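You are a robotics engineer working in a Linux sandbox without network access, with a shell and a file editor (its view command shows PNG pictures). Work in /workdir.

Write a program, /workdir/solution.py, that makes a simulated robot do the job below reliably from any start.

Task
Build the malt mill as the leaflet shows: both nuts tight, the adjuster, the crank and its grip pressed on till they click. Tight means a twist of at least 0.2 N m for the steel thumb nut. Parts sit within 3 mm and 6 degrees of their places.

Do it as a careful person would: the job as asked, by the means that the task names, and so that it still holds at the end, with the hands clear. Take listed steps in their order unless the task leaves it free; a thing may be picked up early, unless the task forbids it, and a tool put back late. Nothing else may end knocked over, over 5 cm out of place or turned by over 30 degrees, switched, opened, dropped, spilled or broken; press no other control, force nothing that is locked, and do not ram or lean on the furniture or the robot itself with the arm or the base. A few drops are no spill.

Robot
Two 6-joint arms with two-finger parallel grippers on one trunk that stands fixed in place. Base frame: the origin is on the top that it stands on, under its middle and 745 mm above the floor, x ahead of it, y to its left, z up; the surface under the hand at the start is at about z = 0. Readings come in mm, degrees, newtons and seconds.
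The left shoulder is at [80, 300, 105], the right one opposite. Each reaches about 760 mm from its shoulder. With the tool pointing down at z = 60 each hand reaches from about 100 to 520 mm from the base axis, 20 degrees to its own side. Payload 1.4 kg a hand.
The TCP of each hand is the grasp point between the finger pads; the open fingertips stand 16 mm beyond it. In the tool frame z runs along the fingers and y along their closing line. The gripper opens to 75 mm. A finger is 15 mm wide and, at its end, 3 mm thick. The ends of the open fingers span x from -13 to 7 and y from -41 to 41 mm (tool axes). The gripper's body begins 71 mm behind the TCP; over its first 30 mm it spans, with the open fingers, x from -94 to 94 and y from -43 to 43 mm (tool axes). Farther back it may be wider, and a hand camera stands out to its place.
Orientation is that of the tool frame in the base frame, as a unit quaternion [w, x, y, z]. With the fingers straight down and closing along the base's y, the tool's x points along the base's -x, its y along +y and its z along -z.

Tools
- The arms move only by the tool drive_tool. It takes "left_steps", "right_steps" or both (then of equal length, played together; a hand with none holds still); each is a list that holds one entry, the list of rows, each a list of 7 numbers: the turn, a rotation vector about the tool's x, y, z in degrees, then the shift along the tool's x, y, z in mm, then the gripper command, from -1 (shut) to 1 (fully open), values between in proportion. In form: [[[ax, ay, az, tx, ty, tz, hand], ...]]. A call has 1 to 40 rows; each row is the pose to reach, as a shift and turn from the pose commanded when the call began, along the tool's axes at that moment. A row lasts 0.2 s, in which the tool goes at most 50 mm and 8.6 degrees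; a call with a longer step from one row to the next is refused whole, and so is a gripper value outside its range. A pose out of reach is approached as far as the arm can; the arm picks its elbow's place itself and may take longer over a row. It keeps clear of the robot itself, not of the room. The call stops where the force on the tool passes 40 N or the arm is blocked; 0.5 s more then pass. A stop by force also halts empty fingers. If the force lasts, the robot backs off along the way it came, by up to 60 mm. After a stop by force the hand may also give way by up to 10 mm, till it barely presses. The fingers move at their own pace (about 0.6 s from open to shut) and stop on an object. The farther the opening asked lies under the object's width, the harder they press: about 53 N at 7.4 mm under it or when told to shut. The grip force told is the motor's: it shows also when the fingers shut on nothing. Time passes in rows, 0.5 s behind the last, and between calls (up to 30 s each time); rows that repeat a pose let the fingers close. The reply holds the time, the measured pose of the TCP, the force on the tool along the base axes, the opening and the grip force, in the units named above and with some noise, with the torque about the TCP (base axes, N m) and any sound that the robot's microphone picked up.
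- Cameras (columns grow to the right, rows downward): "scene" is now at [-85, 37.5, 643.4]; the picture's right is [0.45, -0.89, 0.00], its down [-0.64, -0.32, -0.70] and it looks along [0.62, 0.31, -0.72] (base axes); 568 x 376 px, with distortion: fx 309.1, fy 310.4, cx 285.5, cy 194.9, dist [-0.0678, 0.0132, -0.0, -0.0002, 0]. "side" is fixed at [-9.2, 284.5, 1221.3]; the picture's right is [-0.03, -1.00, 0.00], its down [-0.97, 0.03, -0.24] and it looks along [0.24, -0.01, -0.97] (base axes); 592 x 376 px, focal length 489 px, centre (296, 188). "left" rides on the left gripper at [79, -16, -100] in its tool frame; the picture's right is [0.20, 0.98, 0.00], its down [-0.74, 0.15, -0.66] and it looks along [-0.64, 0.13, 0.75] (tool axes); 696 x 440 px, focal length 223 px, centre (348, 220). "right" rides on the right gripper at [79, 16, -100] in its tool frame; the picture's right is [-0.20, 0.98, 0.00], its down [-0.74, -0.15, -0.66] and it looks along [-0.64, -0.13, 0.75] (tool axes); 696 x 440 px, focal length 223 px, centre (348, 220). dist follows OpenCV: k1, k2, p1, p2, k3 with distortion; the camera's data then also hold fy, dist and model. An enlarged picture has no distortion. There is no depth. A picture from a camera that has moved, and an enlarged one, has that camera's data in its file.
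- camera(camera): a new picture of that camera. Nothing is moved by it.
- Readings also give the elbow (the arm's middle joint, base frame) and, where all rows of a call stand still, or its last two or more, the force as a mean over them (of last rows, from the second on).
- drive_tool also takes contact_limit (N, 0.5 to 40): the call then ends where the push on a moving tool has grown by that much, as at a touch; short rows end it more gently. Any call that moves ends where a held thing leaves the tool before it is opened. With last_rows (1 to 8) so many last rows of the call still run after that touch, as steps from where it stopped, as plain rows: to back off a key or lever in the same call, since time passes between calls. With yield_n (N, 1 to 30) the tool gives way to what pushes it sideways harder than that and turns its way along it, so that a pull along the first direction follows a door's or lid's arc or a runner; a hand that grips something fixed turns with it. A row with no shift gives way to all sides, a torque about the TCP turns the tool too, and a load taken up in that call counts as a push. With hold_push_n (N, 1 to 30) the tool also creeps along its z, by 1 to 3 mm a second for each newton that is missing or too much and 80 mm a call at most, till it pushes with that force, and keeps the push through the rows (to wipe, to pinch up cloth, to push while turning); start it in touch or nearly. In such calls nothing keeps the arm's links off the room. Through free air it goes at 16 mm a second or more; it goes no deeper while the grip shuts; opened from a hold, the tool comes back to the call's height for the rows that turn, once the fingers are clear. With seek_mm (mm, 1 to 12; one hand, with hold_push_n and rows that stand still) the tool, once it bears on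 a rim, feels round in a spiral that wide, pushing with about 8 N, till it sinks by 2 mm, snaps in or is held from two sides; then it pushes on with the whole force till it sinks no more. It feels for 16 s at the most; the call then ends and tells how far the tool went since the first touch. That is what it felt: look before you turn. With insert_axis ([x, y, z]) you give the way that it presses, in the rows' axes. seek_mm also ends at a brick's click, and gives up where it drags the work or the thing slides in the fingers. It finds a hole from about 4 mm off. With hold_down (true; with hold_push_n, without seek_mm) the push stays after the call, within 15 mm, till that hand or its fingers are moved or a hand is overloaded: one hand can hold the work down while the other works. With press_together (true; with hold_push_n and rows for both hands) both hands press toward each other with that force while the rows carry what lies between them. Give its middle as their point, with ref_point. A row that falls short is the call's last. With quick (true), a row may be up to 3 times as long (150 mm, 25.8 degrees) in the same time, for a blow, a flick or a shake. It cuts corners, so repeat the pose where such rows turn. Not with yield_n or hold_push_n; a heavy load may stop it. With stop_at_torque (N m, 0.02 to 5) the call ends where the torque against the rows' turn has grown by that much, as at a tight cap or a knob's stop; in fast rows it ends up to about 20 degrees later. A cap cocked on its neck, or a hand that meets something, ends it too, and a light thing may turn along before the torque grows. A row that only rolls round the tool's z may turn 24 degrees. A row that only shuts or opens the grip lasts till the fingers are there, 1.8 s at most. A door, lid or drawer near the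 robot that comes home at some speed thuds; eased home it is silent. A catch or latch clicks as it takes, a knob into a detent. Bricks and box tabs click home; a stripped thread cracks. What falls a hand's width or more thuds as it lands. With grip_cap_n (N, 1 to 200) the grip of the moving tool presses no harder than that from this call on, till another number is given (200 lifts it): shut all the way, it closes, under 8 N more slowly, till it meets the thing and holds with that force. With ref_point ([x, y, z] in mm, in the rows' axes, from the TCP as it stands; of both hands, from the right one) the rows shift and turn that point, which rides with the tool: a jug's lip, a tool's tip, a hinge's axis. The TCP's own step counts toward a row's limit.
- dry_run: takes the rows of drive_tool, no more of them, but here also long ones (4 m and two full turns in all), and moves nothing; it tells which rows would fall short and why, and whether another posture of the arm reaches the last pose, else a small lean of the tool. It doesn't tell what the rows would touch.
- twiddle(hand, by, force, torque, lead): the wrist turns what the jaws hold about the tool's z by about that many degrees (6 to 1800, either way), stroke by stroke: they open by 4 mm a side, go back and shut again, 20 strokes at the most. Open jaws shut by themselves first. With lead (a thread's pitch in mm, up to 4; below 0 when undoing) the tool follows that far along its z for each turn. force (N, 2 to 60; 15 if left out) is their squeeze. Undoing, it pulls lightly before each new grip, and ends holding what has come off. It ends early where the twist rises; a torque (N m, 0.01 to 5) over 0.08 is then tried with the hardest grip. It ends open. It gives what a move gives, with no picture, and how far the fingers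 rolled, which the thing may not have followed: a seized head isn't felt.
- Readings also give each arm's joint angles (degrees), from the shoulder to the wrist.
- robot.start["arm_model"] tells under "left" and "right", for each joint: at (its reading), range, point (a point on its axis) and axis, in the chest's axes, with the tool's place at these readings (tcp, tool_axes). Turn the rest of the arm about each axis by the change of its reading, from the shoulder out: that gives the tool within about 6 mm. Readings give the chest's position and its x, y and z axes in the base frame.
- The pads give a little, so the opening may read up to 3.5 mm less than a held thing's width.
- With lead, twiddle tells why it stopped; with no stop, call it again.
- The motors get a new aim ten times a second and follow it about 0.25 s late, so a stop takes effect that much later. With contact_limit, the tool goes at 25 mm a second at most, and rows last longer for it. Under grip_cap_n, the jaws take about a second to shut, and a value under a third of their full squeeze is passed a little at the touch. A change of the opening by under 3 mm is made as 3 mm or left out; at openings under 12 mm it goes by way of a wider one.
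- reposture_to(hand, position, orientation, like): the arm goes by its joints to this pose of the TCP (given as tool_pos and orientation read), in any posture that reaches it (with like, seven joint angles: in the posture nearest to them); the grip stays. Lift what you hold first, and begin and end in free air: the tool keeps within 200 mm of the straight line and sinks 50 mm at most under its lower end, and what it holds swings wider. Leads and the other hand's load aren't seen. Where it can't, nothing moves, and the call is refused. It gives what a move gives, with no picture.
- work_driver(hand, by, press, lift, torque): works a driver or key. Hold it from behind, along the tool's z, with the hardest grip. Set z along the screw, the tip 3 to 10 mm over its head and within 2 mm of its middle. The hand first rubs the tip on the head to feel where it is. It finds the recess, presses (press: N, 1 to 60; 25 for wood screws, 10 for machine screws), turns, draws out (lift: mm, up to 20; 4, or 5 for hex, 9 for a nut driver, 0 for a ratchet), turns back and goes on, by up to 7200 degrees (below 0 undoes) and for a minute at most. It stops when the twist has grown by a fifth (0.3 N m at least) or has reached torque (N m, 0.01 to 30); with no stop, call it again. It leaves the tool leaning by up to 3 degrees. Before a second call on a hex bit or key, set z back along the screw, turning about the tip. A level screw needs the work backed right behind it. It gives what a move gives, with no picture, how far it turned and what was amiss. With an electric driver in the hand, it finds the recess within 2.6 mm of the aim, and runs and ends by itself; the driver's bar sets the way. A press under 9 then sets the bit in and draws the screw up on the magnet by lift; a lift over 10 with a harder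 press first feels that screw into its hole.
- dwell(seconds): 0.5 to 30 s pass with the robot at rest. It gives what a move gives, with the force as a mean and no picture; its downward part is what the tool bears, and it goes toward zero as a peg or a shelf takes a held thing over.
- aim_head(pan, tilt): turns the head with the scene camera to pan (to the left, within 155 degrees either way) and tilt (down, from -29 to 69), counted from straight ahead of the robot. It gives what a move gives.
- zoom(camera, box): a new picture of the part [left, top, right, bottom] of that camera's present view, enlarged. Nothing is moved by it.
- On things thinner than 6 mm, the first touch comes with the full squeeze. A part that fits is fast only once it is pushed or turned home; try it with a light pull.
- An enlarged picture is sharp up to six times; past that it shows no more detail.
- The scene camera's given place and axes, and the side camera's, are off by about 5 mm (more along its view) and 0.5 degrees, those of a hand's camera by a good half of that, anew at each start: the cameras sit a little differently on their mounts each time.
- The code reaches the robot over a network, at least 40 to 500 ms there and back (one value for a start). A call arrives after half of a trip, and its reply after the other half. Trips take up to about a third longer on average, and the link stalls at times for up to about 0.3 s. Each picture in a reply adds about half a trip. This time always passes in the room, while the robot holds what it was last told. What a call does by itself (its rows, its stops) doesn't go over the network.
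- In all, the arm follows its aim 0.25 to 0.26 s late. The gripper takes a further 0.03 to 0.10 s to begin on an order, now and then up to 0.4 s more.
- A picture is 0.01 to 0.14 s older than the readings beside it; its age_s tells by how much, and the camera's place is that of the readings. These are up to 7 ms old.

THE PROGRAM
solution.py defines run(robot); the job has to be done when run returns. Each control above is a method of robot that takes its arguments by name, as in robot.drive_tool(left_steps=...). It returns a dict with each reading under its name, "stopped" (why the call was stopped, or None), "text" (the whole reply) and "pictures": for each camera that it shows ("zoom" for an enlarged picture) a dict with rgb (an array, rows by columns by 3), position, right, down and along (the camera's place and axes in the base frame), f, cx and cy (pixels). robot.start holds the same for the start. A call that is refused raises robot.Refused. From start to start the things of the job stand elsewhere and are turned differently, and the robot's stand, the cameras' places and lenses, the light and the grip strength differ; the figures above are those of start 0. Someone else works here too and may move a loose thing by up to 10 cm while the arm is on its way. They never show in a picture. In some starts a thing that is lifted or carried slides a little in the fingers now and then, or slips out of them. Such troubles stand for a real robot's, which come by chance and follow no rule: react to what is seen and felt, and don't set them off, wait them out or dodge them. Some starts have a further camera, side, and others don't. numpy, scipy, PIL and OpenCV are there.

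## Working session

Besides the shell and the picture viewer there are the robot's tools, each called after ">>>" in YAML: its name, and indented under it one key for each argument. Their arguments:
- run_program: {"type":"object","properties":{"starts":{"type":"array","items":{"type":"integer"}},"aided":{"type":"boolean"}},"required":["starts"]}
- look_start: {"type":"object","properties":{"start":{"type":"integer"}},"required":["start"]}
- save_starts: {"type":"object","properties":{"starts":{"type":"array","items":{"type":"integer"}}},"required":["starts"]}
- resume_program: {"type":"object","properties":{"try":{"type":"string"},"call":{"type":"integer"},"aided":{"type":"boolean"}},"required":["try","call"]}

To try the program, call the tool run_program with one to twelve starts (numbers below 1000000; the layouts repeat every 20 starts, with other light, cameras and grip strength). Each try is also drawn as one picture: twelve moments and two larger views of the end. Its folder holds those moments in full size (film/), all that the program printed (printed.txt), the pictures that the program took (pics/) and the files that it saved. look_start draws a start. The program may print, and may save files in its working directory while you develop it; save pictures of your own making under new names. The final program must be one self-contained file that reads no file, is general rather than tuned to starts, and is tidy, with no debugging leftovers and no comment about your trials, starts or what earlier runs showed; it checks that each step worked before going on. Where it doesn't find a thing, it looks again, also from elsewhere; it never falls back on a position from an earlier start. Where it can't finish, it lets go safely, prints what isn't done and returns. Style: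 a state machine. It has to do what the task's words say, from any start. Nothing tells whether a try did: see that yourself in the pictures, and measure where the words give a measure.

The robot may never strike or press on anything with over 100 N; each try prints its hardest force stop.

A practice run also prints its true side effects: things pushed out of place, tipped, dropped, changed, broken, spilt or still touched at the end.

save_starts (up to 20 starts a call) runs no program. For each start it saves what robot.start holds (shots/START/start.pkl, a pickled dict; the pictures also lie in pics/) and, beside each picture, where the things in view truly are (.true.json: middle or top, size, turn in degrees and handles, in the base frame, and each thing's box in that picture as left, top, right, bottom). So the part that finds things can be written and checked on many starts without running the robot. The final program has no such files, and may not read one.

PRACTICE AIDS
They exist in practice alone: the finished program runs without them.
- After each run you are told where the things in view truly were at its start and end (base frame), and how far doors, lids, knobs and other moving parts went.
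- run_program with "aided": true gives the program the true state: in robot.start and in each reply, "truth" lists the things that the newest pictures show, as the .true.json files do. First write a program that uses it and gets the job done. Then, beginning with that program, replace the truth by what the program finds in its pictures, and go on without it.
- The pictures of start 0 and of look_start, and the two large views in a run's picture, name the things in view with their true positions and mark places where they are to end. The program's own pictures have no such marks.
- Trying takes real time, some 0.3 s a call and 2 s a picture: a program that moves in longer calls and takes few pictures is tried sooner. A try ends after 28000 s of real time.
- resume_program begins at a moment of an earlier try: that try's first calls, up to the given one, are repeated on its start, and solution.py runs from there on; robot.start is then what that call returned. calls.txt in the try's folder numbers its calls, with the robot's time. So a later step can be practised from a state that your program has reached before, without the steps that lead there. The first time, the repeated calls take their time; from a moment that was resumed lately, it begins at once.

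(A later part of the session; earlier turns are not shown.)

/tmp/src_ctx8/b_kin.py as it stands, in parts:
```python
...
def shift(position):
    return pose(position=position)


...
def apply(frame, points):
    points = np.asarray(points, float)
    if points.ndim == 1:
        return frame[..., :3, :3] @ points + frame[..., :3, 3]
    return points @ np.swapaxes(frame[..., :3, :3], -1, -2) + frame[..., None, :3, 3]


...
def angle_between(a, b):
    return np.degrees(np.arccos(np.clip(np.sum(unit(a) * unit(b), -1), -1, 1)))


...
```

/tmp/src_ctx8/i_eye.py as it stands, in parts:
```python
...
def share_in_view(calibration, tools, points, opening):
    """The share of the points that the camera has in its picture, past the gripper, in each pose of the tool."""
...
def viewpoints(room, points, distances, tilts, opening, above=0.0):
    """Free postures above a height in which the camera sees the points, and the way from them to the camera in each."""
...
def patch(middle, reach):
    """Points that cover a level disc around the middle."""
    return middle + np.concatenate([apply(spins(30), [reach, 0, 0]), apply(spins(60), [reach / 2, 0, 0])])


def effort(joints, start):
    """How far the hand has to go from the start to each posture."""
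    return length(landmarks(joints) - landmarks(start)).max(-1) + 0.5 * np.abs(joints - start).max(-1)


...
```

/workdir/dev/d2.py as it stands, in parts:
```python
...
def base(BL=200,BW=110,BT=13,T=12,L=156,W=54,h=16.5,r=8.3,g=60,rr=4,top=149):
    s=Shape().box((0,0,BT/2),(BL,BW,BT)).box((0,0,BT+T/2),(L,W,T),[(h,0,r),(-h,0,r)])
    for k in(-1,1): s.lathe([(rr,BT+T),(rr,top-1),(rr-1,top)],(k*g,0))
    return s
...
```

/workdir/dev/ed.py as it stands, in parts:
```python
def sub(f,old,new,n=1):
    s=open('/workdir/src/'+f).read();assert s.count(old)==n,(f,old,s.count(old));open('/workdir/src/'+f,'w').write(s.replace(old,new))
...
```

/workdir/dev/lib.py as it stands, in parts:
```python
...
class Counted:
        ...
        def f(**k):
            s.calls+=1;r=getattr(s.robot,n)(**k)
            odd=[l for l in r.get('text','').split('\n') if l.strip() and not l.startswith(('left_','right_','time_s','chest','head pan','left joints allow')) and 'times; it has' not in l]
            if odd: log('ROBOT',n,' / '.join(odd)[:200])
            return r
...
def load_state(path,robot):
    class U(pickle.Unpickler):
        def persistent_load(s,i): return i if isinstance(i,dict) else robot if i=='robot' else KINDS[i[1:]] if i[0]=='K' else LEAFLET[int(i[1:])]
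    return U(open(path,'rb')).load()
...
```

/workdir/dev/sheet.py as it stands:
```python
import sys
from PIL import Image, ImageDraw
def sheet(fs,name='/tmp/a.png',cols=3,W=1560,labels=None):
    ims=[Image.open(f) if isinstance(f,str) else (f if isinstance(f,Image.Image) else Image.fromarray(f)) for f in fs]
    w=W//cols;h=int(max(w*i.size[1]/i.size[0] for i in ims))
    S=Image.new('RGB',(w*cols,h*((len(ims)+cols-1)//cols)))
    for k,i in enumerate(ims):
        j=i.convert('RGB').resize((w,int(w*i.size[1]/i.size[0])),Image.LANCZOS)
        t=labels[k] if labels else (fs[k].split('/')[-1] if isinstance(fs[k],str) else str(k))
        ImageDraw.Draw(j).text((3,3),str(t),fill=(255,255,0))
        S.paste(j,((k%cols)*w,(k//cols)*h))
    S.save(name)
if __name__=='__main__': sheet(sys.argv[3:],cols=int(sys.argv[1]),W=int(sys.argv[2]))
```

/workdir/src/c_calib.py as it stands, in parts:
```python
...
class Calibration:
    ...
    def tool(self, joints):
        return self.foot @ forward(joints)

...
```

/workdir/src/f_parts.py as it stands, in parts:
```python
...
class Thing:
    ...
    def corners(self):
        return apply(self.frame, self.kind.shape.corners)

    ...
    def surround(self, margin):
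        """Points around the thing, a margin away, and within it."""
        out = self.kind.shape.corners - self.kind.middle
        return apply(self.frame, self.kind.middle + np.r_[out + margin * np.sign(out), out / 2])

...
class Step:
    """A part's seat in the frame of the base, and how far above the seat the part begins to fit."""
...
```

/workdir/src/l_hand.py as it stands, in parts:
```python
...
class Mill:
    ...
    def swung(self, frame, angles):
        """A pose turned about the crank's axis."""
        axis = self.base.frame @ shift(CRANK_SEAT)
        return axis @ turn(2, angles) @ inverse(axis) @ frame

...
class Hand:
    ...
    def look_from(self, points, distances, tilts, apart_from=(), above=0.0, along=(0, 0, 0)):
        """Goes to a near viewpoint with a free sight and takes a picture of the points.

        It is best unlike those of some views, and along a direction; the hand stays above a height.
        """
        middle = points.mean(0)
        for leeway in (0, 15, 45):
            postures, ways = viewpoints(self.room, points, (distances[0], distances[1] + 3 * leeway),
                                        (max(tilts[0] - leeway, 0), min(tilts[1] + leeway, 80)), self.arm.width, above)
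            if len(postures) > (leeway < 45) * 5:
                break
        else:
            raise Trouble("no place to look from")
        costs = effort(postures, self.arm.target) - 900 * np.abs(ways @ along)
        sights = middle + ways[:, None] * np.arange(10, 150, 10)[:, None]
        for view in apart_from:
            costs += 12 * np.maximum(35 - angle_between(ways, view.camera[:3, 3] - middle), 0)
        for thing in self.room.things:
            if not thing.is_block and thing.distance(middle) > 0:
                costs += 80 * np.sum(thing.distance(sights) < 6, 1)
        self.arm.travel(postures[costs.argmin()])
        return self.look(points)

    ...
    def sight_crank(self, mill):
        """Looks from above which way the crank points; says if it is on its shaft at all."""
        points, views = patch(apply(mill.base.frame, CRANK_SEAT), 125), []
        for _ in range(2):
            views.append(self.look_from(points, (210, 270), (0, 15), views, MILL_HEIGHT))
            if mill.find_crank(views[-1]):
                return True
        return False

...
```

```bash
cd /workdir; cat src/i_eye.py src/h_arm.py src/a_head.py; cat dev/h.py
```

```text
# ---------------------------------------------------------------- taking pictures

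def take_view(arm, points):
    """An enlarged picture of the hand's camera that takes in the points, taken when the arm has come to rest."""
    calibration = arm.room.calibration
    local = apply(inverse(arm.tool @ calibration.mount), points)
    pixels = np.clip(local[:, :2] / np.maximum(local[:, 2:], 20) * FOCAL + PICTURE / 2, 0, PICTURE)
    half = PICTURE / 2 * np.clip((np.ptp(pixels, axis=0) / PICTURE).max(), 1 / 6, 1)
    middle = np.clip((pixels.min(0) + pixels.max(0)) / 2, half, PICTURE - half)
    box = np.round(np.r_[middle - half, middle + half]).astype(int).tolist()
    for attempt in range(3):
        if attempt:
            arm.move("dwell", seconds=0.5)
        picture = arm.call("zoom", camera="left", box=box)["pictures"]["zoom"]
        axes = Rotation.from_matrix(np.c_[picture["right"], picture["down"], picture["along"]]).as_matrix()
        tool = pose(axes @ CAMERA_MOUNT[:3, :3].T, arm.reply["left_tool_pos"])
        open("still.txt", "a").write("%.2f " % length(offset_from(tool, read_tool(arm.reply))))  # dev
        if length(offset_from(tool, read_tool(arm.reply))) < 0.3:
            break
    arm.reading = backward(tool)
    return View(picture, arm.stance, arm.width).place(calibration)


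def share_in_view(calibration, tools, points, opening):
    """The share of the points that the camera has in its picture, past the gripper, in each pose of the tool."""
    in_tool = apply(inverse(tools), points)
    local = apply(inverse(calibration.mount), in_tool)
    inside = np.all(np.abs(local[..., :2]) * FOCAL < local[..., 2:] * (PICTURE / 2 - 6), -1)
    hidden = gripper_hides(in_tool.reshape(-1, 3), calibration.mount[:3, 3], opening).reshape(inside.shape)
    return (inside & ~hidden).mean(1)


def viewpoints(room, points, distances, tilts, opening, above=0.0):
    """Free postures above a height in which the camera sees the points, and the way from them to the camera in each."""
    def draw(low, high):
        return room.random.uniform(low, high, 8000)

    sight = (shift(points.mean(0)) @ turn(2, draw(0, 360)) @ turn(1, draw(*tilts))
             @ shift(np.outer(draw(*distances), UP)) @ turn(0, 180) @ turn(2, draw(0, 360)))
    tools = sight @ turn(0, draw(-32, 15)) @ turn(1, draw(-42, 42)) @ inverse(room.calibration.mount)
    joints = room.calibration.solve(tools)
    usable = np.flatnonzero(joint_room(joints) > 7)
    if len(usable):
        seen = share_in_view(room.calibration, tools[usable], points, opening)
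        usable = usable[seen >= min(np.quantile(seen, 0.7), 0.95)][:300]
        centres, radii, _ = room.balls(joints[usable], opening, room.held)
        usable = usable[(room.clearance(joints[usable], opening) > 15) & ((centres[..., 2] - radii).min(1) > above)]
    return joints[usable], -sight[usable, :3, 2]


def patch(middle, reach):
    """Points that cover a level disc around the middle."""
    return middle + np.concatenate([apply(spins(30), [reach, 0, 0]), apply(spins(60), [reach / 2, 0, 0])])


def effort(joints, start):
    """How far the hand has to go from the start to each posture."""
    return length(landmarks(joints) - landmarks(start)).max(-1) + 0.5 * np.abs(joints - start).max(-1)


def around(point, reach):
    """The corners of a cube around the point."""
    return point + reach * np.stack(grid(*[(-1, 1)] * 3), 1)


# ---------------------------------------------------------------- moving the arm

OPEN, SHUT = 75.0, 0.0


class Arm:
    """Drives the left arm by its true joint angles, making up for its give under a load."""

    def __init__(self, robot, room):
        self.robot, self.room, self.reply = robot, room, robot.start
        self.aim = self.reading = read_joints(robot.start)
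        self.bias, self.ways = np.zeros(6), np.zeros(6)
        self.jaws, self.load, self.clicks = OPEN, Load(), 0
        self.target = self.joints

    @property
    def stance(self):
        return Stance(self.reading - BACKLASH * self.ways, sum(joint_torques(self.reading, self.load)))

    @property
    def joints(self):
        return self.room.calibration.joints(self.stance)

    @property
    def tool(self):
        return self.room.calibration.tool(self.joints)

    @property
    def width(self):
        return self.reply["left_grip_width"]

    @property
    def push(self):
        """The upward force on the tool."""
        return self.reply["left_wrist_force"][2]

    @property
    def twist(self):
        """The torque on the tool about the upright through the TCP."""
        return self.reply["left_wrist_torque"][2]

    def call(self, control, **arguments):
        try:
            return getattr(self.robot, control)(**arguments)
        except self.robot.Refused as refusal:
            raise Trouble(f"the robot refuses: {refusal}") from refusal

    def move(self, control, **arguments):
        self.reply = self.call(control, **arguments)
        self.reading = read_joints(self.reply)
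        self.clicks += any(sound in self.reply["text"] for sound in ("click", "snap"))

    def reset(self):
        """Gives the robot a known aim at the place where the arm stands."""
        self.aim = np.clip(self.reading - MOTOR_GIVE * joint_torques(self.reading, self.load)[1],
                           JOINT_MIN + 1, JOINT_MAX - 1)
        tool = forward(self.aim)
        orientation = np.roll(Rotation.from_matrix(tool[:3, :3]).as_quat(), 1)
        self.move("reposture_to", hand="left", position=tool[:3, 3].tolist(), orientation=orientation.tolist())
        self.target, self.bias = self.joints, np.zeros(6)

    def send(self, commands, jaws, quick):
        """Plays motor commands, one or more rows for each."""
        rows, last = [], self.aim
        for command, opening in zip(np.clip(commands, JOINT_MIN + 0.3, JOINT_MAX - 0.3), jaws):
            step = to_twist(inverse(forward(last)) @ forward(command))
            count = int(max(length(step[:3]) / (24 if quick else 7.5), length(step[3:]) / 45)) + 1
            rows += [(joints, opening) for joints in np.linspace(last, command, count + 1)[1:]]
            last = command
        for first in range(0, len(rows), 40):
            back = inverse(forward(self.aim))
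            steps = [[*to_twist(back @ forward(joints)).tolist(), 2 * float(opening) / OPEN - 1]
                     for joints, opening in rows[first:first + 40]]
            self.move("drive_tool", left_steps=[steps], quick=quick)
            self.aim, self.jaws = rows[first + len(steps) - 1]
            if self.reply["stopped"]:
                self.aim, self.target = self.reading, self.joints
                raise Trouble(self.reply["stopped"])

    def play(self, path, load=None, jaws=None, quick=False):
        """Goes through the postures, one for each row, while the load changes evenly to the given one."""
        path, load = np.atleast_2d(path), load or self.load
        if np.isnan(path).any():
            raise Trouble("out of reach")
        for step in np.diff(path, axis=0, prepend=[self.target]):
            self.ways = np.clip(self.ways + 5 * step, -1, 1)
        share = np.linspace(0, 1, len(path) + 1)[1:, None]
        commands = ((1 - share) * self.room.calibration.command(path, self.load)
                    + share * self.room.calibration.command(path, load))
        self.target, self.load = path[-1], load
        self.send(commands + self.bias, np.broadcast_to(self.jaws if jaws is None else jaws, len(path)), quick)

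    def glide(self, path, clearance, fastest=45.0, **changes):
        """Follows a fine chain of postures, the slower the less room there is and the nearer its ends are."""
        steps = length(np.diff(landmarks(path), axis=0)).max(1) + 1e-6
        done = np.cumsum(steps) - steps / 2
        pace = np.minimum(4 + 0.8 * np.maximum(clearance, 0)[1:], 3 + 0.6 * np.minimum(done, steps.sum() - done))
        time = np.r_[0, np.cumsum(steps / np.minimum(pace, fastest))]
        times = np.r_[np.linspace(0, time[-1], int(time[-1]) + 2)[1:], time[-1]]
        self.play(np.stack([np.interp(times, time, angles) for angles in path.T], 1), **changes)

    def travel(self, goal, jaws=None):
        """Goes to a posture by a way that is clear of all things."""
        self.bias = np.zeros(6)
        self.glide(*self.room.route(self.target, goal, max(self.width, jaws or 0)), jaws=jaws)

    def line(self, tool, count):
        """The postures along the straight line from the present target to a pose of the tool."""
        start = self.room.calibration.tool(self.target)
        twist = offset_from(tool, start)
        path = self.room.calibration.solve(np.array([nudge(start, twist * share) for share in np.linspace(0, 1, count)]))
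        if np.isnan(path).any():
            raise Trouble("out of reach")
        return path

    def slide(self, tool, fastest=12.0, **changes):
        """Goes straight to a pose of the tool."""
        self.glide(self.line(tool, 20), np.full(20, FAR), fastest, **changes)

    def lag(self, point=(0, 0, 0)):
        """How far a point of the tool lies off its target."""
        return apply(self.tool - self.room.calibration.tool(self.target), point)

    def settle(self, point=(0, 0, 0)):
        """Works off what is left between the target and the place that a point of the tool has got to."""
        for _ in range(3):
            if length(self.lag(point)) < 1.1:
                break
            self.bias += 0.6 * (self.target - self.joints)
            self.play([self.target] * 2)

    def set_jaws(self, opening, load=None):
        self.play([self.target] * 3, load, opening)
"""Builds the malt mill as its leaflet shows, with the left arm and the camera on its hand.

Lengths are in mm, angles in degrees and forces in N. Poses are 4x4 matrices; the table's top is z = 0.
"""
import copy
import itertools
from collections import Counter
from contextlib import suppress
from dataclasses import dataclass, field, replace
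from enum import Enum, auto
from functools import cache, cached_property

import cv2
import numpy as np
from scipy import fft, ndimage
from scipy.optimize import least_squares
from scipy.sparse.csgraph import dijkstra
from scipy.spatial.transform import Rotation

UP = np.array([0.0, 0.0, 1.0])


class Trouble(Exception):
    """A move that cannot be planned, or that did not go as planned."""
import sys;sys.path.insert(0,'/workdir/dev')
from lib import *
import lib
class Aided(Builder):
    def survey(self):
        if self.mill.parts or self.loose or self.now.failures: return super().survey()
        T=truth(self.layout);plate=[t for t in T if 'plate' in t['name']][0]['centre']
        self.arrange(truth_things(T,move=self.bench.frame@shift([100-plate[0],-plate[1],0])));return State.INSPECT
def keep_views(V):
    LOG['sv']=LOG.get('sv',0)+1;b=LOG['b']
    pickle.dump(([(pack(v),v.tool,v.camera) for v in V],b.bench.frame,b.mill.base.frame,[(t.kind.name,t.frame) for t in b.mill.parts],[(t.kind.name,t.frame) for t in b.loose]),open('survey%d.pkl'%LOG['sv'],'wb'))
def run(robot,until=16,state=None,cls=Builder,fix=None,subset=None):
    st=int(os.getcwd().split('start')[-1])
    if isinstance(state,dict): state=state[st]
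    if state and not state.endswith('pkl'): state='%s/states/%s.pkl'%tuple(state.split(':'))
    if subset and st in subset: lib.LEAFLET=[LEAFLET[i] for i in subset[st]];cls=Aided
    robot=Counted(robot,int(state.split('/')[-1][:-4]) if state else 0)
    b=load_state('/workdir/runs/'+state,robot) if state else cls(robot)
    b.layout=st%20;LOG['views']=keep_views;LOG['b']=b
    if fix: fix(b)
    while b.state is not State.DONE and (b.done<until or until==16):
        t=time.process_time();b.advance();save_state(b,robot,'%s t=%.0f cpu=%.0f'%(b.state.name,b.arm.reply['time_s'],time.process_time()-t))
class Enough(Exception): pass
class Views(Builder):
    def advance(self):
        def stop(V): keep_views(V);raise Enough
        LOG['views']=stop
        try: super().advance()
        except Enough: self.state=State.DONE
```

```bash
cd /workdir; cat src/d_shapes.py src/f_parts.py
```

```text
# ---------------------------------------------------------------- shapes

@dataclass
class Solid:
    """A box or a cylinder along z, with round holes (x, y, radius, from z, to z) along z."""
    centre: np.ndarray
    half: np.ndarray
    is_round: bool
    holes: tuple = ()

    def distance(self, points):
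        """How far the points lie outside; the holes count as filled."""
        offset = np.abs(points - self.centre)
        if self.is_round:
            over = np.stack([np.hypot(offset[..., 0], offset[..., 1]), offset[..., 2]], -1) - self.half[1:]
        else:
            over = offset - self.half
        return length(np.maximum(over, 0)) + np.minimum(over.max(-1), 0)

    def hides(self, points, eye, margin):
        """Whether the solid, grown by the margin, lies between each point and the eye."""
        start, way, half = points - self.centre, eye - points + 1e-9, self.half + margin
        ends = (np.array([-half, half])[:, None] - start) / way
        enter, leave = np.maximum(ends.min(0).max(1), 0), np.minimum(ends.max(0).min(1), 1)
        if self.is_round:
            a, b = np.sum(way[:, :2] ** 2, 1), np.sum(way[:, :2] * start[:, :2], 1)
            root = np.sqrt(np.maximum(b * b - a * (np.sum(start[:, :2] ** 2, 1) - half[0] ** 2), 0))
            enter, leave = np.maximum(enter, (-b - root) / a), np.minimum(leave, (-b + root) / a)
        hidden = enter < leave
        for x, y, radius, low, high in self.holes:
            passes = True
            for step in (enter, leave):
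                at = points + way * step[:, None]
                passes &= (np.hypot(at[:, 0] - x, at[:, 1] - y) < radius - margin) & (at[:, 2] > low) & (at[:, 2] < high)
            hidden &= ~passes
        return hidden


class Shape:
    """Solids, the edges by which a picture shows them, and flutes, of which only the direction is known."""

    def __init__(self):
        self.solids, self.lines, self.arcs, self.barrels, self.flutes = [], [], [], [], []

    def box(self, centre, size, holes=(), axes=(0, 1, 2)):
        """A box with holes (x, y, radius) through it, and edges along the given axes."""
        centre, half = np.array(centre, float), np.array(size) / 2
        self.solids.append(Solid(centre, half, False, tuple((x, y, r, -1e3, 1e3) for x, y, r in holes)))
        for axis, a, b in itertools.product(axes, (-1, 1), (-1, 1)):
            self.lines.append([centre + half * np.roll([end, a, b], axis) for end in (-1, 1)])
        self.arcs += [(x, y, centre[2] + side * half[2], r, 0, 360) for x, y, r in holes for side in (-1, 1)]
        return self

    def lathe(self, profile, at=(0, 0), bore=(), arc=(0, 360)):
        """A turned body from the (radius, z) outlines of its outside and of its bore, bottom first."""
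        holes = ()
        if bore:
            holes = ((*at, min(bore)[0], bore[0][1] - 0.1, bore[-1][1] + 0.1),)
            self.arcs += [(*at, z, radius, 0, 360) for radius, z in bore]
        self.arcs += [(*at, z, radius, *arc) for radius, z in profile]
        for (r0, z0), (r1, z1) in zip(profile, profile[1:]):
            if z1 > z0:
                half = np.array([min(r0, r1), min(r0, r1), (z1 - z0) / 2])
                self.solids.append(Solid(np.array([*at, (z0 + z1) / 2]), half, True, holes))
                if r0 == r1:
                    self.barrels.append((*at, z0, z1, r0))
        return self

    def add(self, other, offset):
        """Takes in another shape, shifted by the offset."""
        x, y, z = offset
        self.solids += [replace(solid, centre=solid.centre + offset, holes=tuple(
            np.add(hole, (x, y, 0, z, z)) for hole in solid.holes)) for solid in other.solids]
        self.lines += [np.add(line, offset) for line in other.lines]
        self.flutes += [np.add(line, offset) for line in other.flutes]
        self.arcs += [np.add(arc, (x, y, z, 0, 0, 0)) for arc in other.arcs]
        self.barrels += [np.add(barrel, (x, y, z, z, 0)) for barrel in other.barrels]
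        return self

    @cached_property
    def size(self):
        return length(np.ptp(self.corners, axis=0))

    @cached_property
    def corners(self):
        """The corners of the box around the shape."""
        ends = np.array([solid.centre + side * solid.half for solid in self.solids for side in (-1, 1)])
        return np.stack(grid(*zip(ends.min(0), ends.max(0))), 1)

    @cached_property
    def skin(self):
        """Points on the surface of the shape."""
        points = []
        for solid in self.solids:
            spots = np.stack(grid(*[np.linspace(-0.9, 0.9, 3 + int(half ** 0.7)) for half in solid.half]), 1)
            if solid.is_round:
                out = np.maximum(length(spots[:, :2]), np.abs(spots[:, 2]))
            else:
                out = np.abs(spots).max(1)
            spots = solid.centre + (spots / out[:, None].clip(0.1))[out > 0.8] * solid.half
            for x, y, radius, low, high in solid.holes:
                spots = spots[(length(spots[:, :2] - (x, y)) > radius + 1) | (spots[:, 2] < low) | (spots[:, 2] > high)]
            points.append(spots)
        return np.concatenate(points)

    def distance(self, points):
        return np.min([solid.distance(points) for solid in self.solids], 0)

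    def hides(self, points, eye, margin=-0.15):
        hidden = np.zeros(len(points), bool)
        for solid in self.solids:
            hidden |= solid.hides(points, eye, margin)
        return hidden

    def edges(self, eye, spacing, fluted=False):
        """Points along all edges and along the flanks of the barrels as seen from the eye, and their directions."""
        lines, points, ways = self.lines + self.flutes * fluted, [], []
        for x, y, low, high, radius in self.barrels:
            towards = eye[:2] - (x, y)
            if length(towards) > radius:
                for side in (-1, 1):
                    angle = np.arctan2(towards[1], towards[0]) + side * np.arccos(radius / length(towards))
                    lines.append([np.array([x + radius * np.cos(angle), y + radius * np.sin(angle), z])
                                  for z in (low, high)])
        for start, end in lines:
            count = max(int(length(end - start) / spacing), 1)
            points.append(start + np.outer((np.arange(count) + 0.5) / count, end - start))
            ways.append(np.tile(unit(end - start), (count, 1)))
        for x, y, z, radius, first, last in self.arcs:
            count = max(int(np.radians(last - first) * radius / spacing), 12)
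            angle = np.radians(np.linspace(first, last, count, endpoint=False))
            points.append(np.c_[x + radius * np.cos(angle), y + radius * np.sin(angle), np.full(count, z)])
            ways.append(np.c_[-np.sin(angle), np.cos(angle), 0 * angle])
        return np.concatenate(points), np.concatenate(ways)


# ---------------------------------------------------------------- the things of the job

MAT_TOP, MILL_FLOOR = 12.0, 29.6
ROLLER_X, ROD_X, ROD_TOP, CRANK_ARM = 16.5, 60.0, 123.2, 100.0
CRANK_SEAT, CRANK_PIN = np.array([ROLLER_X, 0, 118]), np.array([CRANK_ARM, 0, 32])


@dataclass
class Band:
    """A stretch where the fingers can hold a part. It runs along z of its frame, and they close along y."""
    width: float
    low: float
    high: float
    frame: np.ndarray = field(default_factory=lambda: np.eye(4))


@dataclass(eq=False)
class Kind:
    """A sort of thing. A part's frame lies under its middle as it sits in the mill, with z up."""
    name: str
    shape: Shape
    colour: tuple = ()
    bands: tuple = ()
    lies: tuple = ((0, 0),)  # the turns about x and y in which it can come to rest
    weight: float = 0.1
    centre: tuple = (0, 0, 8)
    is_round: bool = True
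    reversible: bool = False
    stages: tuple = ((0, 0), (0, 90))  # the turns in which it may be put down on the way
    tip: tuple = ()  # the z from which on it has another colour, and that colour
    crown: tuple = (8.5, 0, 16)  # where a fingertip can press on it

    @cached_property
    def middle(self):
        return self.shape.corners.mean(0)

    @property
    def is_small(self):
        return self.shape.size < 45

    def resting(self, turns):
        """The pose in which it rests with these turns, with its middle over the origin."""
        frame = turn(1, turns[1]) @ turn(0, turns[0])
        points = apply(frame, self.shape.edges(np.zeros(3), 2)[0])
        return shift([*-(points.min(0) + points.max(0))[:2] / 2, -points[:, 2].min()]) @ frame


@dataclass(eq=False)
class Thing:
    kind: Kind
    frame: np.ndarray

    @property
    def is_block(self):
        return self.kind.name == "block"

    def corners(self):
        return apply(self.frame, self.kind.shape.corners)

    def middle(self):
        return self.corners().mean(0)

    def surround(self, margin):
        """Points around the thing, a margin away, and within it."""
        out = self.kind.shape.corners - self.kind.middle
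        return apply(self.frame, self.kind.middle + np.r_[out + margin * np.sign(out), out / 2])

    def skin(self):
        return apply(self.frame, self.kind.shape.skin)

    def overlaps(self, other):
        """Whether it takes the room of a part, or lies deeper in a fixture than a poorly seen height explains."""
        if not self.is_near(other, 0):
            return False
        depth = -min(np.quantile(a.distance(b.skin()), 0.1) for a, b in ((self, other), (other, self)))
        return depth > 4.5 or other.kind in PARTS and (depth > 1.5 or length(self.middle() - other.middle()) < 12)

    def resembles(self, other):
        return (self.kind is other.kind and length(self.middle() - other.middle()) < 8
                and angle_between(self.frame[:3, 2], other.frame[:3, 2]) < 25)

    def is_near(self, other, reach):
        mine, others = self.corners(), other.corners()
        return np.all(mine.min(0) < others.max(0) + reach) and np.all(others.min(0) < mine.max(0) + reach)

    def gap(self, others):
        """How far the thing is from touching the table or any of the others; negative inside them."""
        skin = self.skin()
        return min([skin[:, 2].min()] + [other.distance(skin).min() for other in others
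                                         if not other.is_block and self.is_near(other, 20)])

    def dropped(self, others):
        """The thing lowered or raised till it rests on the table or on one of the others."""
        thing = replace(self, frame=shift(14 * UP) @ self.frame)
        for _ in range(4):
            thing.frame = shift(-np.clip(thing.gap(others), -4, 40) * UP) @ thing.frame
        return thing

    def distance(self, points):
        return self.kind.shape.distance(apply(inverse(self.frame), points))


def roller(name, top, tip):
    shape = Shape().lathe([(4, 0), (5, 1), (5, 16), (15, 16), (16, 17), (16, 91), (15, 92), (5, 92),
                           (5, top - 1), (4, top)])
    shape.flutes = list(apply(spins(40), [[16, 0, 20], [16, 0, 88]]))
    return Kind(name, shape, (122, 122, 114), (Band(32, 17, 91), Band(10, 92, top - 1)), ((0, 0), (0, 90)),
                weight=5.0, centre=(0, 0, 57), stages=((0, 90),), tip=(top - 10, tip), crown=(0, 0, top))


def base_shape():
    shape = Shape().box((0, 0, -20), (199.6, 109.8, 14))
    shape.box((0, 0, -6.5), (155.7, 53.7, 13), [(side * ROLLER_X, 0, 8.2) for side in (-1, 1)])
    for side in (-1, 1):
        shape.lathe([(3.95, 0), (3.95, ROD_TOP - 1), (2.9, ROD_TOP)], (side * ROD_X, 0))
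    return shape


def crank_shape():
    end = CRANK_ARM + 10.6
    shape = Shape().lathe([(10.4, 0), (10.4, 24)], bore=[(5.5, 0), (5.5, 18)])
    shape.box((end / 2, 0, 28), (end, 21.6, 8), axes=(0,)).lathe([(10.8, 24), (10.8, 32)], arc=(90, 270))
    shape.lines += [np.array([(end, -8, z), (end, 8, z)]) for z in (24, 32)]
    return shape.lathe([(3.4, 32), (3.4, 66.6), (2.6, 67.6)], (CRANK_ARM, 0))


def plate_shape():
    holes = [(side * x, 0, radius) for side in (-1, 1) for x, radius in ((ROLLER_X, 8.2), (ROD_X, 4.6))]
    return Shape().box((0, 0, 5), (155.7, 53.7, 9.7), holes)


def turned(profile, bore):
    return Shape().lathe(profile, bore=bore)


ANY_WAY = (0, 0), (0, 90), (0, 180)
BASE = Kind("base", base_shape(), is_round=False)
BUSH = Kind("bush", turned([(7.4, 0), (8, 0.6), (8, 9), (11, 9), (11, 15.65), (10.65, 16)], [(5.2, 0), (5.2, 15), (6.2, 16)]),
            (126, 100, 59), (Band(22, 9, 16), Band(16, 1, 9)), ((0, 0), (0, 72), (0, 180)),
            stages=((0, 0), (0, 90), (0, 105)), crown=(10, 0, 16))
LONG_ROLLER, SHORT_ROLLER = roller("long roller", 145, (75, 120, 82)), roller("short roller", 133, (175, 155, 60))
ROLLERS = LONG_ROLLER, SHORT_ROLLER
RING = Kind("ring", turned([(11.5, 0), (11.5, 8.5)], [(5.4, 0), (5.4, 8.5)]), (182, 182, 173), (Band(23, 0, 8.5),),
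            ((0, 0), (0, 40), (0, 90)), centre=(0, 0, 4.25), reversible=True, crown=(8.5, 0, 8.5))
TUBE = Kind("tube", turned([(9.9, 0), (9.9, 93)], [(5.2, 0), (5.2, 93)]), (37, 40, 37), (Band(20, 0, 93),),
            ((0, 0), (0, 90)), weight=0.3, centre=(0, 0, 46.5), reversible=True, crown=(7.5, 0, 93))
PLATE = Kind("end plate", plate_shape(), (188, 69, 59), (Band(54, -24, 24, shift([0, 0, 5]) @ turn(1, 90)),),
             weight=2.0, centre=(0, 0, 5), is_round=False, stages=((0, 0),), crown=(40, 0, 10))
NUT = Kind("nut", turned([(8, 0), (8, 5), (11.8, 5), (11.8, 15.6), (11.5, 16)], [(4.25, 0), (4.25, 16)]), (73, 80, 76),
           (Band(23.6, 5, 16),), ANY_WAY, weight=0.4)
ADJUSTER = Kind("adjuster", turned([(11.5, 0), (11.5, 14.8), (10.3, 16)], [(5.2, 0), (5.2, 12)]), (165, 140, 47),
                (Band(23, 0, 14.8),), ANY_WAY, crown=(0, 0, 16))
CRANK = Kind("crank", crank_shape(), (53, 82, 60),
             (Band(22, 0, 32), Band(21.2, 0, 23, turn(2, 90)), Band(6.8, 33, 67, shift([CRANK_ARM, 0, 0]) @ turn(2, 90)),
              Band(8, 12, 90, shift([0, 0, 28]) @ turn(1, 90) @ turn(2, 90))),
             ((0, 0), (90, 0), (-90, 0), (0, 15), (180, -20)), weight=0.7, centre=(42, 0, 26), is_round=False,
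             stages=((0, 15), (-90, 0)), tip=(36, (120, 126, 122)), crown=(0, 0, 32))
GRIP = Kind("grip", turned([(10.5, 0), (11.5, 1), (11.5, 36.4), (11.5, 55.6), (8.5, 60)], [(4.3, 0), (4.3, 36)]),
            (138, 109, 72), (Band(23, 1, 55.6),), ANY_WAY, weight=0.2, centre=(0, 0, 31))
PARTS = BUSH, LONG_ROLLER, SHORT_ROLLER, RING, TUBE, PLATE, NUT, ADJUSTER, CRANK, GRIP

STANDS, CRANK_REST = np.array([[100, 280.4, MAT_TOP], [100, 190.3, MAT_TOP]]), np.array([10, -283.5, MAT_TOP])


def bench_shape():
    """The mat, with the two roller stands, the crank's rest and the battens for the end plate."""
    shape = Shape().box((0, 0, MAT_TOP / 2), (320, 740, MAT_TOP)).box(CRANK_REST + 12 * UP, (44, 16, 24))
    for stand, side in zip(STANDS, (-1, 1)):
        shape.box(stand + 9 * UP, (34, 34, 18), [(*stand[:2], 5.5)]).box((100, 40 * side, MAT_TOP + 5), (66, 8, 10))
    return shape


BENCH = Kind("bench", bench_shape(), is_round=False)
BENCH_FROM_BASE = turn(2, -90) @ shift([45, 0, -MAT_TOP - MILL_FLOOR])


def block(low, high, frame=np.eye(4)):
    """A box-shaped space to keep out of."""
    return Thing(Kind("block", Shape().box(np.add(low, high) / 2, np.subtract(high, low))), frame)


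def surroundings(bench, parts=()):
    """The clutter beside the mat, the wall, and the leaning leaflets, set back where parts have pushed them."""
    things = [block((330, -800, 0), (400, 800, 900), bench),
              block((-500, -800, 0), (200, -465, 45), bench), block((-500, 525, 0), (200, 800, 70), bench)]
    for y in np.arange(-733, 590, 221):
        half = block((0, y, 0), (40, y + 221, 420), bench @ shift([184, 0, 0]) @ turn(1, 30))
        pushed = -min([0] + [half.distance(part.skin()).min() for part in parts])
        things.append(replace(half, frame=shift(1.2 * pushed * bench[:3, 0]) @ half.frame))
    return things


TRUNK = [block((-95, -60, 0), (50, 60, 800)), block((-100, -430, 0), (600, -235, 500))]


CLICK_PUSH, SEATED, STRAIGHT = 32.0, 1.4, 0.9
TIGHT, AMPLY_TIGHT = 0.23, 0.29  # N m


@dataclass(eq=False)
class Step:
    """A part's seat in the frame of the base, and how far above the seat the part begins to fit."""
    kind: Kind
    seat: tuple
    entry: float
    push: float = 8.0  # how hard it is pressed while it is held
    drop: float = 0.0  # how far above its seat it may be let go
    leans: tuple = ((0, 0),)  # how far it may lean on its seat and at the top of its way, the best first
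    catches: tuple = ()  # further heights at which it may catch
    slack: float = 4.0  # how far above its seat it may stop before it is pressed or screwed
    loose_host: Kind = None  # the part that it goes onto, while that can still sway
    clicks: bool = False


LEAFLET = (
    Step(BUSH, (ROLLER_X, 0, -9), 9, drop=3),
    Step(BUSH, (-ROLLER_X, 0, -9), 9, drop=3),
    Step(LONG_ROLLER, (ROLLER_X, 0, -9), 16),
    Step(SHORT_ROLLER, (-ROLLER_X, 0, -9), 16),
    Step(RING, (ROLLER_X, 0, 83), 53, drop=3, loose_host=LONG_ROLLER),
    Step(RING, (-ROLLER_X, 0, 83), 41, drop=3, loose_host=SHORT_ROLLER),
    Step(TUBE, (ROD_X, 0, 0), ROD_TOP),
    Step(TUBE, (-ROD_X, 0, 0), ROD_TOP),
    Step(PLATE, (0, 0, 93), 43, leans=((2, 10), (4.5, 13), (6.3, 16)), catches=(31,)),
    Step(BUSH, (ROLLER_X, 0, 94), 42, drop=3, catches=(9,), loose_host=LONG_ROLLER),
    Step(BUSH, (-ROLLER_X, 0, 94), 30, drop=3, catches=(9,), loose_host=SHORT_ROLLER),
    Step(NUT, (ROD_X, 0, 103), 20.2, push=3, drop=7, slack=12),
    Step(NUT, (-ROD_X, 0, 103), 20.2, push=3, drop=7, slack=12),
    Step(ADJUSTER, (-ROLLER_X, 0, 112), 12, push=CLICK_PUSH, slack=7, clicks=True),
    Step(CRANK, CRANK_SEAT, 18, push=3, slack=7, clicks=True),
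    Step(GRIP, CRANK_SEAT + CRANK_PIN, 36, push=CLICK_PUSH, slack=7, loose_host=CRANK, clicks=True))
```

```bash
cd /workdir; cat dev/lib.py; cat dev/f1.py; cat dev/t26.py; ls dev; ls runs | tail -20
```

```text
import re,glob,os,sys,pickle,time,json,traceback
for _f in sorted(glob.glob('/workdir/src/*.py')): exec(compile(open(_f).read(),_f,'exec'))
np.set_printoptions(precision=2,suppress=True,linewidth=190)
cv2.setNumThreads(1)
sys.path.insert(0,'/workdir/dev')
from sheet import sheet
def bright(rgb): return (255*(rgb/255.)**.75).astype('u1')
def overlay(v,items,zoom=1,crop=None,spacing=1.5):
    im=cv2.resize(bright(v.rgb),None,fx=zoom,fy=zoom,interpolation=cv2.INTER_CUBIC);allp=[]
    for k,it in enumerate(items):
        sh,fr=(it.kind.shape,it.frame) if hasattr(it,'kind') else it
        _,px,_=v.outline(sh,fr,spacing);px=(px+.5)*zoom-.5;allp.append(px)
        for p in px: cv2.circle(im,tuple(map(int,np.round(p*8))),4,[(0,255,255),(255,0,255),(0,255,0),(255,255,0)][k%4],-1,cv2.LINE_AA,3)
    if crop and sum(map(len,allp)):
        p=np.concatenate(allp);c=(p.min(0)+p.max(0))/2;h=max((np.ptp(p,axis=0)/[1.4,1]).max()/2*crop,20)
        im=cv2.getRectSubPix(im,(int(2.8*h),int(2*h)),tuple(map(float,c)))
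    return im
def truth(start):
    out={}
    for c in('scene','side','left','right'):
        for t in json.load(open(f'/workdir/shots/{start%20}/pics/000_{c}.true.json'))['things']: out[(t['name'],*t['centre'])]=t
    return list(out.values())
def pack(v): return dict(rgb=v.rgb,f=v.focal,cx=v.centre[0]+.5,cy=v.centre[1]+.5,joints=v.stance.joints,torques=v.stance.torques,opening=v.opening)
def unpack(d): return View(d,Stance(d['joints'],d['torques']),d['opening'])
def survey_data(s,run='012'):
    f=f'/workdir/runs/{run}_start{s}/views.pkl';cd,B=pickle.load(open(f.replace('views','cal'),'rb'));c=Calibration(**cd)
    return [unpack(d).place(c) for d in pickle.load(open(f,'rb'))],c,B
STARTS=(0,22,3,45,66,8,29,12,57,38)
NAMES={'bronze bush':BUSH,'short idler roller':SHORT_ROLLER,'white thrust ring':RING,'black spacer tube':TUBE,'red end plate':PLATE,'steel thumb nut':NUT,'yellow gap adjuster':ADJUSTER,'green crank':CRANK,'wooden crank grip':GRIP}
def kind_of(name): return LONG_ROLLER if name.startswith('long') else NAMES.get(name)
def true_parts(s,bench):
    T=[(kind_of(t['name']),np.array(t['centre']),t['tilt']) for t in truth(s) if kind_of(t['name'])]
    T+={2:[(RING,np.array([301,711,5.]),0)],9:[(RING,np.array([292,698,11.]),90)],12:[(BUSH,np.array([129,335,8.]),0)],15:[(BUSH,np.array([211,358,20.]),0)],16:[(BUSH,np.array([226,643,20.]),0),(BUSH,np.array([271,674,20.]),0)]}.get(s%20,[])
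    return [(k,apply(bench,c-[310 if s%20==12 else 360,320,0]),t) for k,c,t in T]
def truth_things(T,bench_true=None,move=np.eye(4),flip=1):
    out=[]
    for t in T:
        k=kind_of(t['name'])
        if not k: continue
        tilt=t['tilt']
        if k is CRANK: R=turn(2,t['yaw']+180*(flip>0))@turn(0,-tilt)
        elif k is PLATE: R=turn(2,t['yaw'])
        else: R=turn(2,t['yaw']+90*flip)@turn(1,tilt)
        out.append(Thing(k,move@shift(t['centre'])@R@shift(-k.shape.corners.mean(0))))
    return out
def describe(tool): return 'tilt%d/%d z%d'%(angle_between(-tool[:3,2],UP)*np.sign(tool[2,0]+1e-6),heading(tool[:3,0]),tool[2,3])
LOG=dict(n=0,robot=None)
def log(*a,views=(),things=()):
    f=lambda x:('%.2f'%x if isinstance(x,(float,np.floating)) else np.array2string(np.asarray(x),precision=1,separator=' ').replace('  ',' ') if isinstance(x,(list,np.ndarray)) else str(x))
    r=LOG['robot'];tag=''
    if r is not None:
        for v in views:
            LOG['n']+=1;tag+=' #%d'%LOG['n'];os.makedirs('ov',exist_ok=True)
            cv2.imwrite('ov/%03d.jpg'%LOG['n'],overlay(v,things,spacing=2)[...,::-1])
            pickle.dump((pack(v),v.tool,v.camera,[(t.kind.name,t.frame) for t in things],[(t.kind.name,t.frame) for t in v.blockers]),open('ov/%03d.pkl'%LOG['n'],'wb'))
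    open('log.txt','a').write(' '.join(map(f,a))+tag+(' @%d'%r.calls if r else '')+'\n')
class Counted:
    def __init__(s,robot,calls=0): s.robot,s.calls,s.start,s.Refused=robot,calls,robot.start,robot.Refused;LOG['robot']=s
    def __getattr__(s,n):
        def f(**k):
            s.calls+=1;r=getattr(s.robot,n)(**k)
            odd=[l for l in r.get('text','').split('\n') if l.strip() and not l.startswith(('left_','right_','time_s','chest','head pan','left joints allow')) and 'times; it has' not in l]
            if odd: log('ROBOT',n,' / '.join(odd)[:200])
            return r
        return f
KINDS={k.name:k for k in PARTS+(BASE,BENCH)}
def save_state(obj,robot,tag):
    class P(pickle.Pickler):
        def persistent_id(s,o):
            if o is robot: return 'robot'
            if isinstance(o,Kind) and KINDS.get(o.name) is o: return 'K'+o.name
            if isinstance(o,Step): return "S%d"%LEAFLET.index(o)
            if isinstance(o,dict) and 'pictures' in o: return {k:v for k,v in o.items() if k!='pictures'}
    os.makedirs('states',exist_ok=True);P(open('states/%d.pkl'%robot.calls,'wb')).dump(obj);log('STATE',tag)
def load_state(path,robot):
    class U(pickle.Unpickler):
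        def persistent_load(s,i): return i if isinstance(i,dict) else robot if i=='robot' else KINDS[i[1:]] if i[0]=='K' else LEAFLET[int(i[1:])]
    return U(open(path,'rb')).load()
def load_ov(run,n):
    d,tool,cam,T,Bl=pickle.load(open('/workdir/runs/%s/ov/%03d.pkl'%(run,n),'rb'));v=unpack(d);v.tool,v.camera=tool,cam
    v.blockers=[Thing(KINDS[k],f) for k,f in Bl if k in KINDS];return v,[Thing(KINDS.get(k,BASE),f) for k,f in T]

SURVEYS={int(f.split('start')[1].split('/')[0]):f for f in sorted(glob.glob('/workdir/runs/*/survey1.pkl'))}
def survey_of(s):
    if s not in SURVEYS:
        V,c,B=survey_data(s);bench=refine(BENCH.shape,B@BENCH_FROM_BASE,V[12:],[.01,.01,.5,3,3,.01],(4,2.5,1.5,1,.6)).frame;return V[12:],bench,B
    D,bench,B,_,_=pickle.load(open(SURVEYS[s],'rb'));V=[]
    for d,t,c in D: v=unpack(d);v.tool,v.camera=t,c;V.append(v)
    return V,bench,B
"""Runs the state machine on a kinematic fake robot with blind vision, to catch plain errors."""
from lib import *
import lib,h
class Fake:
    class Refused(Exception): pass
    def __init__(s,start):
        s.start=pickle.load(open(f'/workdir/shots/{start}/start.pkl','rb'));s.T=forward(read_joints(s.start));s.g=75;s.t=0;s.tw=0
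    def rep(s):
        q=backward(s.T);assert (q>JOINT_MIN).all() and (q<JOINT_MAX).all(),q
        w=s.g if s.g>1 else (23 if b.state is State.SCREW else b.hand.grasp.width-1 if b.hand.grasp and (b.state not in(State.PRESS,State.SURVEY) or b.state is State.PRESS and b.done==15) else 0)
        s.tw=s.tw+.03 if b.state is State.SCREW and s.g<1 else s.tw*(b.state is State.SCREW)
        return {'stopped':None,'text':'','left_tool_pos':s.T[:3,3].tolist(),'left_orientation':np.roll(Rotation.from_matrix(s.T[:3,:3]).as_quat(),1),'left_joint angles':np.insert(q,2,0).tolist(),'left_grip_width':w,'left_wrist_force':[0,0,0],'left_wrist_torque':[0,0,s.tw],'left_finger_force':0,'time_s':s.t}
    def reposture_to(s,hand,position,orientation):
        s.T=pose(Rotation.from_quat(np.roll(orientation,-1)).as_matrix(),position);return s.rep()
    def drive_tool(s,left_steps,**k):
        R=np.array(left_steps[0]);assert len(R)<=40;s.t+=.2*len(R)+.8
        s.T=s.T@from_twist(R[-1,:6]);s.g=(R[-1,6]+1)*37.5;return s.rep()
    def dwell(s,seconds): return s.rep()
    def zoom(s,camera,box):
        k=696/(box[2]-box[0]);C=s.T@CAMERA_MOUNT;return {'pictures':{'zoom':dict(rgb=np.zeros((440,696,3),'u1'),f=223.1*k,cx=(348-box[0])*k,cy=(220-box[1])*k,right=C[:3,0],down=C[:3,1],along=C[:3,2])}}
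s=int(sys.argv[1]);os.chdir('/tmp');open('log.txt','w')
lib.MOTOR_GIVE=0*MOTOR_GIVE
lib.best_of=lambda sh,F,v,blur=1:(F[len(F)//2],1.)
lib.refit=lambda t,*a:(t.frame,1.)
lib.home_in=lambda t,*a:Find(t,1.);lib.identify=lib.home_in;lib.glance=lambda t,*a:Find(t,1.)
lib.refine=lambda sh,f,*a:Fit(f,1.,1)
Hand.gauge_=Hand.gauge
def gauge(s,m,st,l): s.gauge_(m,st,l);return Thing(st.kind,m.seat(st))
Hand.gauge=gauge
b=h.Aided(Fake(s));b.layout=s;base=level([315,320,90]);b.mill,b.bench=Mill(Thing(BASE,base)),Thing(BENCH,base@BENCH_FROM_BASE);b.arrange([]);b.state=State.SURVEY;b.arm.reset()
b.arm.play(np.linspace(b.arm.target,b.arm.target+[0,-13,-7,-2,0,0],10));n=0
while b.state is not State.DONE:
    t=time.time();b.advance();n+=1;print(b.done,b.state.name,'%.0f/%.0f'%(b.arm.reply['time_s'],time.time()-t),end=' | ',flush=True)
    if n in (3,30): b.now.failures+=1;b.state=State.RECOVER
from lib import *
import lib
def state_at(run,call):
    n=max(int(f[:-4]) for f in os.listdir('/workdir/runs/%s/states'%run) if int(f[:-4])<=call)
    b=load_state('/workdir/runs/%s/states/%d.pkl'%(run,n),None);b.mill.swing=0.
    for p in b.mill.parts:
        if p.kind is CRANK: p.frame=b.mill.base.frame@shift(CRANK_SEAT)
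    return b
ims=[]
def lg(*a,views=(),things=()):
    print('   ',*[np.round(x,2) if not isinstance(x,str) else x for x in a])
    if a[0]=='top': ims.append(overlay(views[0],things,2,1.6))
lib.log=lg
for run,n,call in [('304',372,1184),('304',424,1404),('307',372,1248),('308',339,1283),('308',355,1660),('308',380,2070),('307',155,528)]:
    b=state_at('030_start'+run,call);v,_=load_ov('030_start'+run,n);print(run,n,angle_between(v.camera[:3,3]-b.mill.base.frame[:3,3]-150*UP,UP));t=time.time()
    b.mill.find_crank(v);print(time.time()-t)
sheet(ims,cols=4,W=1600)
for run in ('304','312','305'):
  b=state_at('030_start'+run,2000)
  for d,t in (((210,270),(0,15)),((170,230),(0,15)),((210,270),(0,30))):
    P,W=viewpoints(b.room,patch(apply(b.mill.base.frame,CRANK_SEAT),125),d,t,33,MILL_HEIGHT)
    print(run,d,t,len(P),len(P) and (angle_between(W,UP).min().round(),share_in_view(b.room.calibration,b.room.calibration.tool(P),patch(apply(b.mill.base.frame,CRANK_SEAT),125),33).mean()))
__pycache__
c1.py
cal0.py
d1.py
d2.py
d3.py
d4.py
d5.py
d6.py
dims.py
e1.py
e2.py
e3.py
e4.py
e5.py
e6.py
e7.py
ed.py
errm.py
exp0.py
f1.py
fake.py
g1.py
h.py
h_old.py
kin0.py
lib.py
n1.py
old_sift_calib.py
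p1.py
p2.py
p3.py
p4.py
q1.py
q2.py
q3.py
q4.py
q5.py
q6.py
q7.py
q8.py
q9.py
r1.py
r2.py
sfm.py
sheet.py
t1.py
t10.py
t11.py
t12.py
t13.py
t14.py
t15.py
t16.py
t17.py
t18.py
t19.py
t2.py
t20.py
t21.py
t22.py
t23.py
t24.py
t25.py
t26.py
t3.py
t4.py
t5.py
t6.py
t7.py
t8.py
t9.py
t_cal.py
trk.py
trk2.py
true_fits.pkl
027_start201
027_start202
027_start203
027_start204
028_start207
028_start210
028_start211
028_start214
028_start215
028_start216
028_start219
029_start211
030_start301
030_start302
030_start304
030_start305
030_start306
030_start307
030_start308
030_start312
```

```bash
cd /workdir/dev; cat > t27.py <<'E'
from lib import *
def state_at(run,call):
    n=max(int(f[:-4]) for f in os.listdir('/workdir/runs/%s/states'%run) if int(f[:-4])<=call)
    b=load_state('/workdir/runs/%s/states/%d.pkl'%(run,n),None);b.mill.swing=0.
    return b
for run in ('304','301','306'):
  b=state_at('030_start'+run,2000)
  print(run,b.done)
  seat=b.mill.base.frame@shift(CRANK_SEAT)
  near=np.r_[Thing(CRANK,seat).surround(20),Thing(PLATE,b.mill.base.frame@shift(93*UP)).corners()]
  for name,pts in (('near',near),('wide',patch(seat[:3,3],125))):
   for d,t in (((210,270),(0,15)),((250,310),(0,15)),((290,340),(0,15))):
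    P,W=viewpoints(b.room,pts,d,t,33,MILL_HEIGHT)
    s=share_in_view(b.room.calibration,b.room.calibration.tool(P),pts,33) if len(P) else np.zeros(1)
    print('  ',name,d,t,len(P),len(P) and angle_between(W,UP).min().round(),s.min().round(2),s.mean().round(2))
E
python t27.py
```

```text
304 16
   near (210, 270) (0, 15) 102 0.0 0.79 0.86
   near (250, 310) (0, 15) 75 0.0 0.83 0.87
   near (290, 340) (0, 15) 56 0.0 0.83 0.88
   wide (210, 270) (0, 15) 68 0.0 0.72 0.76
   wide (250, 310) (0, 15) 121 0.0 0.72 0.77
   wide (290, 340) (0, 15) 61 0.0 0.78 0.82
301 16
   near (210, 270) (0, 15) 96 0.0 0.75 0.81
   near (250, 310) (0, 15) 61 0.0 0.79 0.84
   near (290, 340) (0, 15) 50 1.0 0.83 0.88
   wide (210, 270) (0, 15) 51 1.0 0.72 0.76
   wide (250, 310) (0, 15) 98 0.0 0.72 0.77
   wide (290, 340) (0, 15) 64 0.0 0.72 0.78
306 16
   near (210, 270) (0, 15) 109 0.0 0.75 0.82
   near (250, 310) (0, 15) 72 0.0 0.79 0.86
   near (290, 340) (0, 15) 56 0.0 0.83 0.87
   wide (210, 270) (0, 15) 96 0.0 0.67 0.72
   wide (250, 310) (0, 15) 118 0.0 0.72 0.77
   wide (290, 340) (0, 15) 78 0.0 0.72 0.78
```

```bash
cd /workdir/dev; cat > /tmp/e.py <<'E'
from ed import *
sub('l_hand','''        costs = effort(postures, self.arm.target) - 900 * np.abs(ways @ along)
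''','''        seen = share_in_view(self.room.calibration, self.room.calibration.tool(postures), points, self.arm.width)
        costs = effort(postures, self.arm.target) - 900 * np.abs(ways @ along) - 900 * seen
''')
sub('l_hand','''        points, views = patch(apply(mill.base.frame, CRANK_SEAT), 125), []
        for _ in range(2):
            views.append(self.look_from(points, (210, 270), (0, 15), views, MILL_HEIGHT))
''','''        seat, views = mill.swung(mill.base.frame @ shift(CRANK_SEAT), mill.swing), []
        plate = Thing(PLATE, mill.base.frame @ shift(PLATE_SEAT))
        for points, distances in ((np.r_[Thing(CRANK, seat).surround(25), plate.corners()], (230, 290)),
                                  (patch(seat[:3, 3], 125), (290, 340))):
            views.append(self.look_from(points, distances, (0, 15), views, MILL_HEIGHT))
''')
sub('f_parts','CRANK_SEAT, CRANK_PIN = np.array([ROLLER_X, 0, 118]), np.array([CRANK_ARM, 0, 32])','PLATE_SEAT, CRANK_SEAT, CRANK_PIN = np.array([[0, 0, 93], [ROLLER_X, 0, 118], [CRANK_ARM, 0, 32]])')
sub('f_parts','Step(PLATE, (0, 0, 93), 43','Step(PLATE, PLATE_SEAT, 43')
E
cat ed.py; PYTHONPATH=. python /tmp/e.py && time python f1.py 6 2>&1 | tail -20
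```

```text
def sub(f,old,new,n=1):
    s=open('/workdir/src/'+f).read();assert s.count(old)==n,(f,old,s.count(old));open('/workdir/src/'+f,'w').write(s.replace(old,new))
def between(f,a,b,new):
    s=open('/workdir/src/'+f).read();i=s.index(a);j=s.index(b,i) if b else len(s);open('/workdir/src/'+f,'w').write(s[:i]+new+s[j:])Traceback (most recent call last):
  File "/tmp/e.py", line 2, in <module>
    sub('l_hand','''        costs = effort(postures, self.arm.target) - 900 * np.abs(ways @ along)
    ~~~^^^^^^^^^^^^^^^^^^^^^^^^^^^^^^^^^^^^^^^^^^^^^^^^^^^^^^^^^^^^^^^^^^^^^^^^^^^^^^^^^^^^^^^^^^^
    ''','''        seen = share_in_view(self.room.calibration, self.room.calibration.tool(postures), points, self.arm.width)
    ^^^^^^^^^^^^^^^^^^^^^^^^^^^^^^^^^^^^^^^^^^^^^^^^^^^^^^^^^^^^^^^^^^^^^^^^^^^^^^^^^^^^^^^^^^^^^^^^^^^^^^^^^^^^^^^^^^^^^^^^
            costs = effort(postures, self.arm.target) - 900 * np.abs(ways @ along) - 900 * seen
            ^^^^^^^^^^^^^^^^^^^^^^^^^^^^^^^^^^^^^^^^^^^^^^^^^^^^^^^^^^^^^^^^^^^^^^^^^^^^^^^^^^^
    ''')
    ^^^^
  File "/workdir/dev/ed.py", line 2, in sub
    s=open('/workdir/src/'+f).read();assert s.count(old)==n,(f,old,s.count(old));open('/workdir/src/'+f,'w').write(s.replace(old,new))
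      ~~~~^^^^^^^^^^^^^^^^^^^
FileNotFoundError: [Errno 2] No such file or directory: '/workdir/src/l_hand'
```

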